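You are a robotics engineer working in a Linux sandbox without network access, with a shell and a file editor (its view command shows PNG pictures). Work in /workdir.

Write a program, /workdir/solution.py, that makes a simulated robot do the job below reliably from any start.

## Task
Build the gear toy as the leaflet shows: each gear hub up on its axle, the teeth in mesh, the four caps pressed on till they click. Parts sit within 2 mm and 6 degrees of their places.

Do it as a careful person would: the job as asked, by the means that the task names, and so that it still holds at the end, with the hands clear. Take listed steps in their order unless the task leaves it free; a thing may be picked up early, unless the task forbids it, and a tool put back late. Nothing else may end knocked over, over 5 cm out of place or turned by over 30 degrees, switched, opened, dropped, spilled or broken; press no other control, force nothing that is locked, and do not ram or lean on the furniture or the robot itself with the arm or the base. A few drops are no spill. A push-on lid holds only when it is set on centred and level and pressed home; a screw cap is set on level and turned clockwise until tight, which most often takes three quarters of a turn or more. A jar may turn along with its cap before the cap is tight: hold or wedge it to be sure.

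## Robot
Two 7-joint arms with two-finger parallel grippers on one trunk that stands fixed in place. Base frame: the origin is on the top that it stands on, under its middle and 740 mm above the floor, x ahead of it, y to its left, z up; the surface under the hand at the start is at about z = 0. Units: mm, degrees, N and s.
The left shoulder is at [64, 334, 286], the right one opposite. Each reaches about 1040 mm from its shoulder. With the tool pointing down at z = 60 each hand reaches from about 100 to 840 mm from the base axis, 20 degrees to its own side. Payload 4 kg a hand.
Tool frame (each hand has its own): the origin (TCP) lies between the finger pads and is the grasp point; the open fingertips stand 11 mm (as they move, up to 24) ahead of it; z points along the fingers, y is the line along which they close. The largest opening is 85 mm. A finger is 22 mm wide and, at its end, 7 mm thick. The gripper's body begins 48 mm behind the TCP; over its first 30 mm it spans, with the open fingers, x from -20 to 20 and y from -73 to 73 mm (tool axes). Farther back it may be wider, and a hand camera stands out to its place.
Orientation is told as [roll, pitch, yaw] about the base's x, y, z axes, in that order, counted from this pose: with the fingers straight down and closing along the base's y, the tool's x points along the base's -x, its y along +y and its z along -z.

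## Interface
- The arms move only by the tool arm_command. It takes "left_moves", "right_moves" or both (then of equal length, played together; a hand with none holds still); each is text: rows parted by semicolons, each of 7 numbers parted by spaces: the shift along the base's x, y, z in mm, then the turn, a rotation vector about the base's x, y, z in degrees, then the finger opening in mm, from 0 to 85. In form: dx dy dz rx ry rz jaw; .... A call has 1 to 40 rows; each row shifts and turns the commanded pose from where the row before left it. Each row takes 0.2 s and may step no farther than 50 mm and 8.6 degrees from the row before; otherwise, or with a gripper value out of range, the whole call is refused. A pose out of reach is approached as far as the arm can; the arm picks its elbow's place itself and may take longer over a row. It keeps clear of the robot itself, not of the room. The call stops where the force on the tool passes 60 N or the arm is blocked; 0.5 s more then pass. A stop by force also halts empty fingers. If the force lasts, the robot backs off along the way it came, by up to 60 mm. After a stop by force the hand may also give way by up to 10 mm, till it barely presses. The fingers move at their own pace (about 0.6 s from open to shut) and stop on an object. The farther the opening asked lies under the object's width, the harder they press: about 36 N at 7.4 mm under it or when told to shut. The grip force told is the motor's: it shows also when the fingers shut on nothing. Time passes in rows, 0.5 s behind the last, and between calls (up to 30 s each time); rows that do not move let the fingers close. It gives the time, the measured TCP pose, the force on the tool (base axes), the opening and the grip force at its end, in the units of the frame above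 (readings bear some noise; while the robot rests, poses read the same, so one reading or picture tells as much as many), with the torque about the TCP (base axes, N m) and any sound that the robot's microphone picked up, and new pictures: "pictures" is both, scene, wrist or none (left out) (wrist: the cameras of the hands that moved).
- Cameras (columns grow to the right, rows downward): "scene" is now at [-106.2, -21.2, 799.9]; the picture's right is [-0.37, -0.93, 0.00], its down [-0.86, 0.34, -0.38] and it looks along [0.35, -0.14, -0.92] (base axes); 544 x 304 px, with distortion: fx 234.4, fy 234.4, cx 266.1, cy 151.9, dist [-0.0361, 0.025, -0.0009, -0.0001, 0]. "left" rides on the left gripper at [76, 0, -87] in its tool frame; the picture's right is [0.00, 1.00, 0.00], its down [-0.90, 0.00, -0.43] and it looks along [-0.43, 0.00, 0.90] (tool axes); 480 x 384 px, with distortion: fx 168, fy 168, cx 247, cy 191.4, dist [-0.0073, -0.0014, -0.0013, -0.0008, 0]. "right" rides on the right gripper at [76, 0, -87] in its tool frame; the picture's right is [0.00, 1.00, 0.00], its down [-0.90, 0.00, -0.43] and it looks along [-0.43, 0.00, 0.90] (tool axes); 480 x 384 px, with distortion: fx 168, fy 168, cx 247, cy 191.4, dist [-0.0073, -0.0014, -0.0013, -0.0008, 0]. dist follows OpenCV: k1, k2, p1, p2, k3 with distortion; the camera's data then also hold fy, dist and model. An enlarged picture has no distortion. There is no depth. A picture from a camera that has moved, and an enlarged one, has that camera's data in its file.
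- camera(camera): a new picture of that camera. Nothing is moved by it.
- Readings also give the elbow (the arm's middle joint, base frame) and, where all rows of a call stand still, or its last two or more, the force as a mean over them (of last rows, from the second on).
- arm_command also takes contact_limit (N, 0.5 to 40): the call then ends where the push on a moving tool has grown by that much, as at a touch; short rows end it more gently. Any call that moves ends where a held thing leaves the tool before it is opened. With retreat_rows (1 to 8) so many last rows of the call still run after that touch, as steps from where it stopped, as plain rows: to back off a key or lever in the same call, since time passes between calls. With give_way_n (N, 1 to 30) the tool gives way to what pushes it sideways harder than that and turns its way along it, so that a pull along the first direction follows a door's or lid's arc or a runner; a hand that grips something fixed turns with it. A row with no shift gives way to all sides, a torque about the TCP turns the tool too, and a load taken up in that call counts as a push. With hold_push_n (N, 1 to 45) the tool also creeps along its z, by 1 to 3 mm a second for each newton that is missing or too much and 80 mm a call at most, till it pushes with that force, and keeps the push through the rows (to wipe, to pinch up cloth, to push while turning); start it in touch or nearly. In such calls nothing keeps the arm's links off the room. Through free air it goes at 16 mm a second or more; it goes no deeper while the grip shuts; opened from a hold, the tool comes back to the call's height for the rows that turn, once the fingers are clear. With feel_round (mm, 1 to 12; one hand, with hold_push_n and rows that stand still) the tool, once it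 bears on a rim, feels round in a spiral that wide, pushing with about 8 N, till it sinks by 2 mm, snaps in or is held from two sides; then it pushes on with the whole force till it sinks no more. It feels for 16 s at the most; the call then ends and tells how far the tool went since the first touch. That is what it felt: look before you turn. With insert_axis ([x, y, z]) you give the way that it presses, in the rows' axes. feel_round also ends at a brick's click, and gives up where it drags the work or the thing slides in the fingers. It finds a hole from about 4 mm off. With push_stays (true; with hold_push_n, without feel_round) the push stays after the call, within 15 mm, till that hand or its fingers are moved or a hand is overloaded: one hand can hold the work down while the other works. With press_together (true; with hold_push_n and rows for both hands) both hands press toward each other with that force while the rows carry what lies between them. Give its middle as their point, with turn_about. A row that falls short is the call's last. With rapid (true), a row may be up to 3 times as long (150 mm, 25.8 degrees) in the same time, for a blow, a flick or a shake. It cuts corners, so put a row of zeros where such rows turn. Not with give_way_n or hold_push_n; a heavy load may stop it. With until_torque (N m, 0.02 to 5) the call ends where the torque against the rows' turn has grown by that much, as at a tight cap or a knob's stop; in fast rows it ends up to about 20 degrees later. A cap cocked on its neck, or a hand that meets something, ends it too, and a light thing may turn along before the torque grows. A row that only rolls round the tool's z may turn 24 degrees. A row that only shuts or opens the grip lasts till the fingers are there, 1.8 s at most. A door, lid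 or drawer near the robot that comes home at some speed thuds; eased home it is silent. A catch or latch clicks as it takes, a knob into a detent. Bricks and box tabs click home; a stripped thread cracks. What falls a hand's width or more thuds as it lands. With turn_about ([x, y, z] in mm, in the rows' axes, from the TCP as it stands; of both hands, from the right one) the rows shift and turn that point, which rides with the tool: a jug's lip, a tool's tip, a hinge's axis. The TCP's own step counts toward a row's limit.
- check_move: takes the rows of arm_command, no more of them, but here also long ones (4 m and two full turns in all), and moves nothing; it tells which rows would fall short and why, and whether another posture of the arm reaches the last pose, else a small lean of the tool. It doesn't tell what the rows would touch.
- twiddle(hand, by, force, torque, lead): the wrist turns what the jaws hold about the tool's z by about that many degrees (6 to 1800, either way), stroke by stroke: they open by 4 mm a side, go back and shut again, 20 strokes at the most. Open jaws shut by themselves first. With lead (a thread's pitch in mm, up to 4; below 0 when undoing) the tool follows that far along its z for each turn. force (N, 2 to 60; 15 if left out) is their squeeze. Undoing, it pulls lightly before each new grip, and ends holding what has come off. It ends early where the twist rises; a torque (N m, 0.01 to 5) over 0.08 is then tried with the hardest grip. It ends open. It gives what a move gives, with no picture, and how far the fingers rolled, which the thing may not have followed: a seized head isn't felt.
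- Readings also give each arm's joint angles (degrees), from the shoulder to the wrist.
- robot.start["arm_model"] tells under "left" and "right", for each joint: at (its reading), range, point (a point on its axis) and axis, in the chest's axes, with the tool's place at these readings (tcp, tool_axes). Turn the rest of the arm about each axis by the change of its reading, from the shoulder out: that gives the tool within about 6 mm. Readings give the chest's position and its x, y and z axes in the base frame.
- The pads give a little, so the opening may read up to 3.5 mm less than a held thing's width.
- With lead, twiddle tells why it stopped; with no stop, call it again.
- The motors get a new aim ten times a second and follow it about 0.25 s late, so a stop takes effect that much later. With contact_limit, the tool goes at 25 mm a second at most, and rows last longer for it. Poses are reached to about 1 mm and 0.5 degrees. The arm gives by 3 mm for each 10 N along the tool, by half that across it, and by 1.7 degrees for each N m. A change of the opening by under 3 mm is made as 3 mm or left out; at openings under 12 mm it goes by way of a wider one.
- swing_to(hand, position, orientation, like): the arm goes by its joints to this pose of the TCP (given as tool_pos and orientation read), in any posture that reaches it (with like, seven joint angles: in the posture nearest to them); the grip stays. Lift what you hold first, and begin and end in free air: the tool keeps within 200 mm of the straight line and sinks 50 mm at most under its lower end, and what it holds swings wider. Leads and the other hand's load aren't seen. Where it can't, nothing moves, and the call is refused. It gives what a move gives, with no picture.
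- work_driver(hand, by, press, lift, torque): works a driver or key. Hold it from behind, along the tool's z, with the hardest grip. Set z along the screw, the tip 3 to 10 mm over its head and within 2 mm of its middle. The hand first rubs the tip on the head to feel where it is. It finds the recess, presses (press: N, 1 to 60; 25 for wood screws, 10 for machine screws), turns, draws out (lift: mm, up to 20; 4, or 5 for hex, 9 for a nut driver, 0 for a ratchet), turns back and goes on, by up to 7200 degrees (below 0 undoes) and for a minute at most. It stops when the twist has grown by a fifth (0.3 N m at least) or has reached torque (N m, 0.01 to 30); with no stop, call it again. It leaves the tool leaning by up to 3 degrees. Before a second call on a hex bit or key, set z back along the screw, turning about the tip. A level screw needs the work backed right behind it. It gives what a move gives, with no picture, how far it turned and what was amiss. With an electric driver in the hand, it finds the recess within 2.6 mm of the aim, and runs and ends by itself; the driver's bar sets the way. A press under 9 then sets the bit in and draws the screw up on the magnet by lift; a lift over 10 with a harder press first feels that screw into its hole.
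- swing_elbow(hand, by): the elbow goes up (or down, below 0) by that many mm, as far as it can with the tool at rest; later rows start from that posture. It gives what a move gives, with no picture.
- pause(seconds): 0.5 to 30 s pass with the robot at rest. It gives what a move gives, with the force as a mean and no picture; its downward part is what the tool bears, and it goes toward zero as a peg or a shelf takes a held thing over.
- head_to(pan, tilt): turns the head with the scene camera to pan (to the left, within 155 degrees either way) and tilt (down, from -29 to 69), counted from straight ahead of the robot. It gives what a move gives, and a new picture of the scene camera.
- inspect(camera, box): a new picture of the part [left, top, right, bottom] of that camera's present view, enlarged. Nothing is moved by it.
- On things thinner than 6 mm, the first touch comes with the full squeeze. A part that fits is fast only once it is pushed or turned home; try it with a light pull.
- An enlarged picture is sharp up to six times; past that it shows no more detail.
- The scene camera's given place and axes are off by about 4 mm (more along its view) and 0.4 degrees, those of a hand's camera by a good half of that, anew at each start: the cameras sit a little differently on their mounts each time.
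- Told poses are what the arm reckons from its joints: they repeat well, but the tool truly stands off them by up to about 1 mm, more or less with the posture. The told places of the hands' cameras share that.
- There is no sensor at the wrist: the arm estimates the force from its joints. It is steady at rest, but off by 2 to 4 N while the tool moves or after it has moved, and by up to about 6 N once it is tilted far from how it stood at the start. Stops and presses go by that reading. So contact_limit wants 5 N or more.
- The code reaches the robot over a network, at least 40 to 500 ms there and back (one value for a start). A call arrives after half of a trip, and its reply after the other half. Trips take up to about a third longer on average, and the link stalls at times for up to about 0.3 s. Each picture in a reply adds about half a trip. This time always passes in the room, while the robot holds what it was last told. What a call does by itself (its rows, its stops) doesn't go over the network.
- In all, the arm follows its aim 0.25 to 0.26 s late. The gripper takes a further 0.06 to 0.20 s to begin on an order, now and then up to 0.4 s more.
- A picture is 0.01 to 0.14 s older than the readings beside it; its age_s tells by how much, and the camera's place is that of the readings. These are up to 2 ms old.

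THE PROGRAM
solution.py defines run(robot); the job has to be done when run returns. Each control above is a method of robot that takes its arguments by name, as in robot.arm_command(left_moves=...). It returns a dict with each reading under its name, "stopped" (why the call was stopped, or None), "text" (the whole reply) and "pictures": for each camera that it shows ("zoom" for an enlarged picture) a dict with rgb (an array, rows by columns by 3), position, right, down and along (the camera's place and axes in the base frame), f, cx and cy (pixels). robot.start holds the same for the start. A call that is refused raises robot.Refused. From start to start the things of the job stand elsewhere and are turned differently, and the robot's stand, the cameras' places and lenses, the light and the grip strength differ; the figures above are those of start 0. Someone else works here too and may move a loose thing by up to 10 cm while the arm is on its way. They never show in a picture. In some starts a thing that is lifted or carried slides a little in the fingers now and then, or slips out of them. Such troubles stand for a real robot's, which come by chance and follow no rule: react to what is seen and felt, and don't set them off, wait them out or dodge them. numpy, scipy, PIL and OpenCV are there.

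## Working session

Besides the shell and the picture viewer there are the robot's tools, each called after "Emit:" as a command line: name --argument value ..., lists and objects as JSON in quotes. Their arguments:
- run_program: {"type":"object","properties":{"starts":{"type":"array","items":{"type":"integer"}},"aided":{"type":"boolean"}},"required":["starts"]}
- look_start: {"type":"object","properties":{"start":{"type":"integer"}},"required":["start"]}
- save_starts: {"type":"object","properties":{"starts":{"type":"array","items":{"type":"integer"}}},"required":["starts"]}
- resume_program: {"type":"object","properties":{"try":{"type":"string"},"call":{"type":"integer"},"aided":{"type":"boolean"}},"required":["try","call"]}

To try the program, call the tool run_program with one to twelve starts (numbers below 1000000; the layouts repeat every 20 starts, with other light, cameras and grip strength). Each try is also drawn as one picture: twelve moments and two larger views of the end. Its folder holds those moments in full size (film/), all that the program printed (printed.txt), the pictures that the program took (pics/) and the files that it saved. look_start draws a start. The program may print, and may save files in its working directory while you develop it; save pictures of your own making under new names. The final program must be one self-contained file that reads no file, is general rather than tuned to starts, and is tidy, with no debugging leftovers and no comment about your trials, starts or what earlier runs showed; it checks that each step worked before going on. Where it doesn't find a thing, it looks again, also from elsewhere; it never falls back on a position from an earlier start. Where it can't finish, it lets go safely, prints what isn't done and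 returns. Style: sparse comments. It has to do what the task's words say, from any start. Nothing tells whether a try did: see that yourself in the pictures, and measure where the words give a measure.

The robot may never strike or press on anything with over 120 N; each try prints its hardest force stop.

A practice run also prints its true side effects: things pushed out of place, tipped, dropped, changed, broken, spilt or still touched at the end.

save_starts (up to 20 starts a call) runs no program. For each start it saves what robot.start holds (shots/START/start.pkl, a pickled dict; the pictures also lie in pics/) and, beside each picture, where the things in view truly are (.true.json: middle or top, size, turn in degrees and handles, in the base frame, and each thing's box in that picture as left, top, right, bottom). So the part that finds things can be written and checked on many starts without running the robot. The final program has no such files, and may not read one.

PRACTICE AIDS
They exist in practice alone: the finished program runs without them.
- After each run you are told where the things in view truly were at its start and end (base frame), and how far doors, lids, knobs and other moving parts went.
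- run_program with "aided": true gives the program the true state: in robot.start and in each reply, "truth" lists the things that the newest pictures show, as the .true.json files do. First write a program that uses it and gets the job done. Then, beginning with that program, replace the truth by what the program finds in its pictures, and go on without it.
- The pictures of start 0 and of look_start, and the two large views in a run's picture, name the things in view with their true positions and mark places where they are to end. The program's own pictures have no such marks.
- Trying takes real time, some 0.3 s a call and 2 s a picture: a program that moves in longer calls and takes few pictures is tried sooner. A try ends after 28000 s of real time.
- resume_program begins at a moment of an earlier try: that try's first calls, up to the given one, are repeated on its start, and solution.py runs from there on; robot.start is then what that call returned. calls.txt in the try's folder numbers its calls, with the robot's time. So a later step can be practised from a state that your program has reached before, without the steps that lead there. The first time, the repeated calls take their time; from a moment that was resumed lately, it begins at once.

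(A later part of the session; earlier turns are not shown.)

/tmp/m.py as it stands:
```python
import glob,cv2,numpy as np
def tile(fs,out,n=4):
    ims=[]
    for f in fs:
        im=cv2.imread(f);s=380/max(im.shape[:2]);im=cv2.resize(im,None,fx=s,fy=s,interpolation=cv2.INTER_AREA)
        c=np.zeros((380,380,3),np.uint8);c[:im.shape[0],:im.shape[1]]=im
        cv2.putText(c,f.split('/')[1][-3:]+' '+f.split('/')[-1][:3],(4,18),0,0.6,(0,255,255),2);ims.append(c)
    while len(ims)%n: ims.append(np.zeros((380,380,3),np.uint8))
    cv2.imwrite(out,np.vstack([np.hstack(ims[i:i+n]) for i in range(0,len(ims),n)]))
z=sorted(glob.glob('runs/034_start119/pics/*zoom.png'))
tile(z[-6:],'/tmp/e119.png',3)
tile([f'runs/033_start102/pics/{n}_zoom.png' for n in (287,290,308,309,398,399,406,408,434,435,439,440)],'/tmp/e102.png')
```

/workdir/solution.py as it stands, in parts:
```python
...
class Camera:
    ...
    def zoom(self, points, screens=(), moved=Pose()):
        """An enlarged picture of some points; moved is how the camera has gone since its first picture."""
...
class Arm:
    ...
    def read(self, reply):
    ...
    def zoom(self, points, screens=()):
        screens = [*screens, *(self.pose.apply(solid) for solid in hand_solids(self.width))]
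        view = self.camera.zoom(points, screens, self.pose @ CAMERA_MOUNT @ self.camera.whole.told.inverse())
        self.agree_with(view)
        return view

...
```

View /tmp/e119.png

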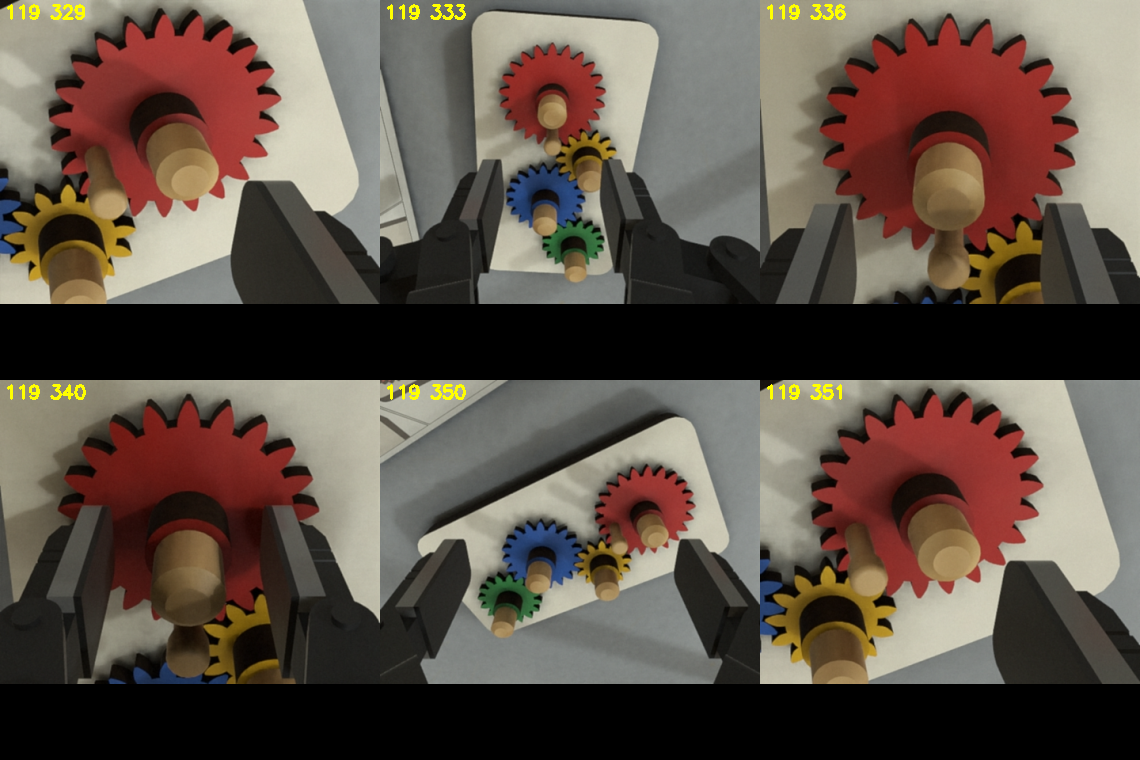

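View /tmp/e102.png

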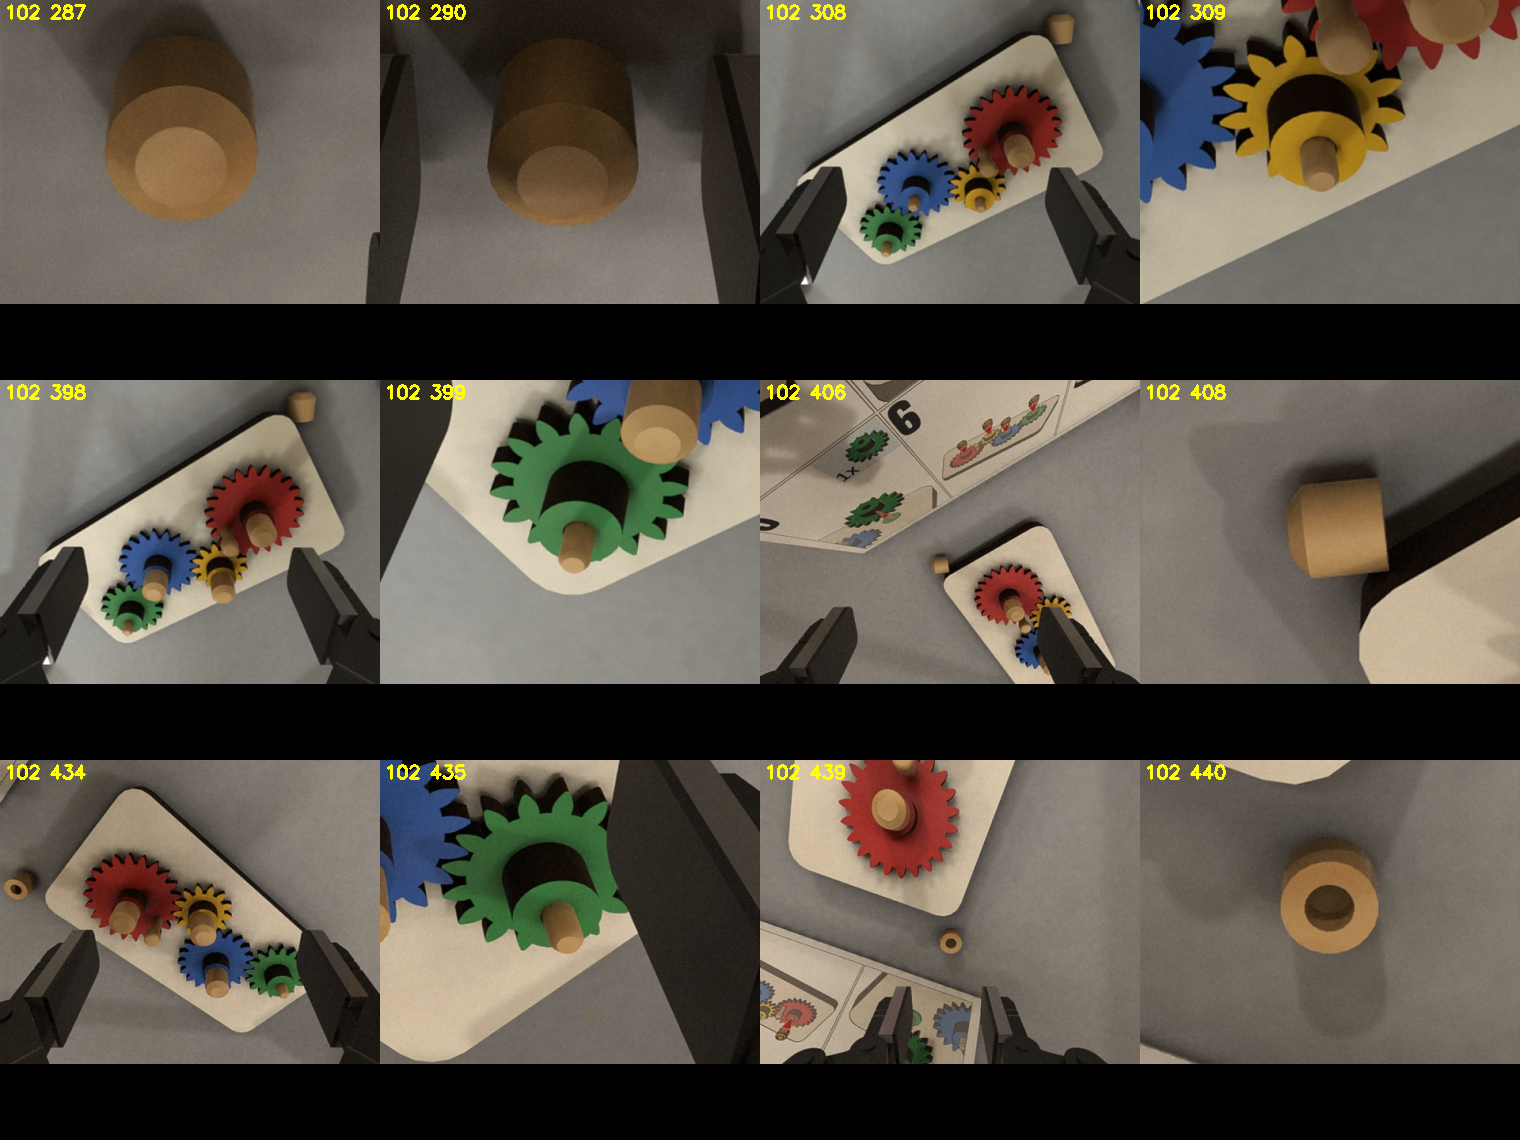

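```bash
cd /workdir && cat > /tmp/chk34.py <<'E'
import numpy as np
AX={"red": (-60.6, -5.9), "yellow": (-15.82, 22.08), "blue": (23.75, -5.62), "green": (69.48, 20.78)}
D={110:((286,81,71),[(272,21),(260,73),(299,101),(289,153)],71),
111:((330,27,-95),[(330,88),(353,41),(323,4),(345,-44)],-95),
112:((235,-50,-91),[(230,11),(258,-34),(229,-73),(255,-120)],-92),
113:((300,-17,-85),[(289,43),(321,1),(297,-41),(327,-84)],-85),
114:((348,16,0),[(287,9),(332,37),(372,10),(417,37)],0),
115:((214,129,-163),[(270,152),(236,112),(189,127),(153,88)],-163),
116:((278,54,-88),[(269,115),(299,70),(272,30),(301,-15)],-88),
117:((284,24,179),[(345,29),(300,2),(260,30),(214,5)],180),
118:((128,0,92),[(136,-60),(107,-17),(133,23),(105,68)],92),
119:((407,162,87),[(410,101),(384,148),(414,186),(390,233)],87)}
for s,(b,g,ry) in D.items():
    a=np.radians(b[2]);R=np.array([[np.cos(a),-np.sin(a)],[np.sin(a),np.cos(a)]])
    print(s,[round(float(np.linalg.norm(R@AX[c]+b[:2]-np.array(p))),1) for c,p in zip(AX,g)],ry-b[2])
E
python3 /tmp/chk34.py
python3 - <<'E'
import glob,re,sys
sys.argv=['x']
src=open('/tmp/m.py').read().split("z=sorted")[0]; exec(src)
fs=[]
for d,ks in (('033_start102',[1]),('033_start106',[1,2]),('034_start114',[1])):
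    p=sorted(glob.glob(f'runs/{d}/pics/*.png'))
    sc=[i for i,f in enumerate(p) if f.endswith('scene.png') and not f.endswith('000_scene.png')]
    L=open(f'runs/{d}/calls.txt').read().splitlines()
    h=[i for i,l in enumerate(L) if 'head_to' in l]
    for k in ks:
        print(d,[l.split()[-1] for l in L[h[k]-9:h[k]]])
        fs+= [p[sc[k]-1],p[sc[k]+1]]
z=sorted(glob.glob('runs/034_start119/pics/*zoom.png'))
fs+=z[-10:-6]
tile(fs,'/tmp/e3.png')
E
cmp solution.py runs/034_start119/solution.py && cmp solution.py runs/033_start100/solution.py && echo same
```

```text
110 [0.8, 0.2, 0.6, 0.5] 0
111 [0.6, 0.4, 0.7, 0.4] 0
112 [0.3, 0.9, 0.6, 0.5] -1
113 [0.2, 0.5, 0.5, 0.5] 0
114 [1.2, 1.1, 0.5, 0.5] 0
115 [0.4, 0.7, 0.8, 1.0] 0
116 [1.2, 0.8, 1.2, 0.3] 0
117 [0.3, 0.7, 0.4, 0.6] 1
118 [0.4, 0.7, 1.0, 0.7] 0
119 [0.3, 0.7, 0.6, 0.5] 0
033_start102 ['arm_command', 'inspect', 'arm_command', 'arm_command', 'swing_to', 'arm_command', 'swing_to', 'swing_to', 'arm_command']
033_start106 ['arm_command', 'inspect', 'arm_command', 'arm_command', 'swing_to', 'arm_command', 'swing_to', 'swing_to', 'arm_command']
033_start106 ['arm_command', 'arm_command', 'inspect', 'arm_command', 'arm_command', 'arm_command', 'swing_to', 'swing_to', 'arm_command']
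034_start114 ['arm_command', 'arm_command', 'inspect', 'arm_command', 'arm_command', 'arm_command', 'swing_to', 'swing_to', 'arm_command']
same
```

View /tmp/e3.png

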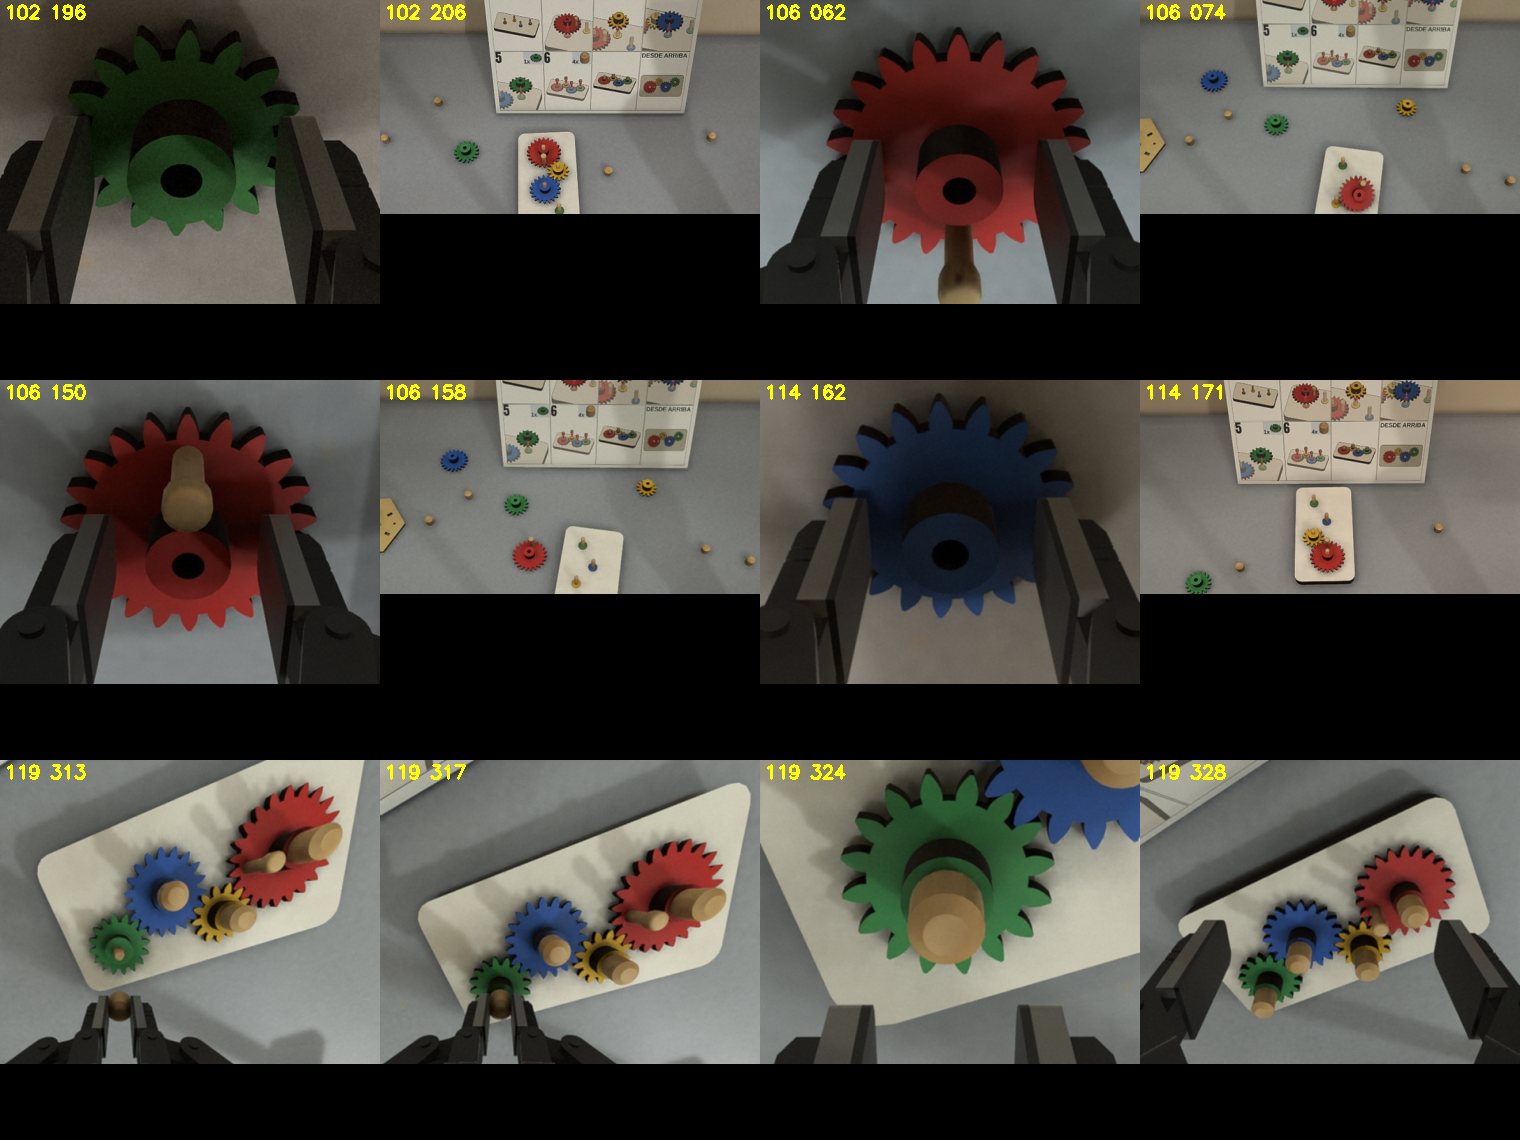

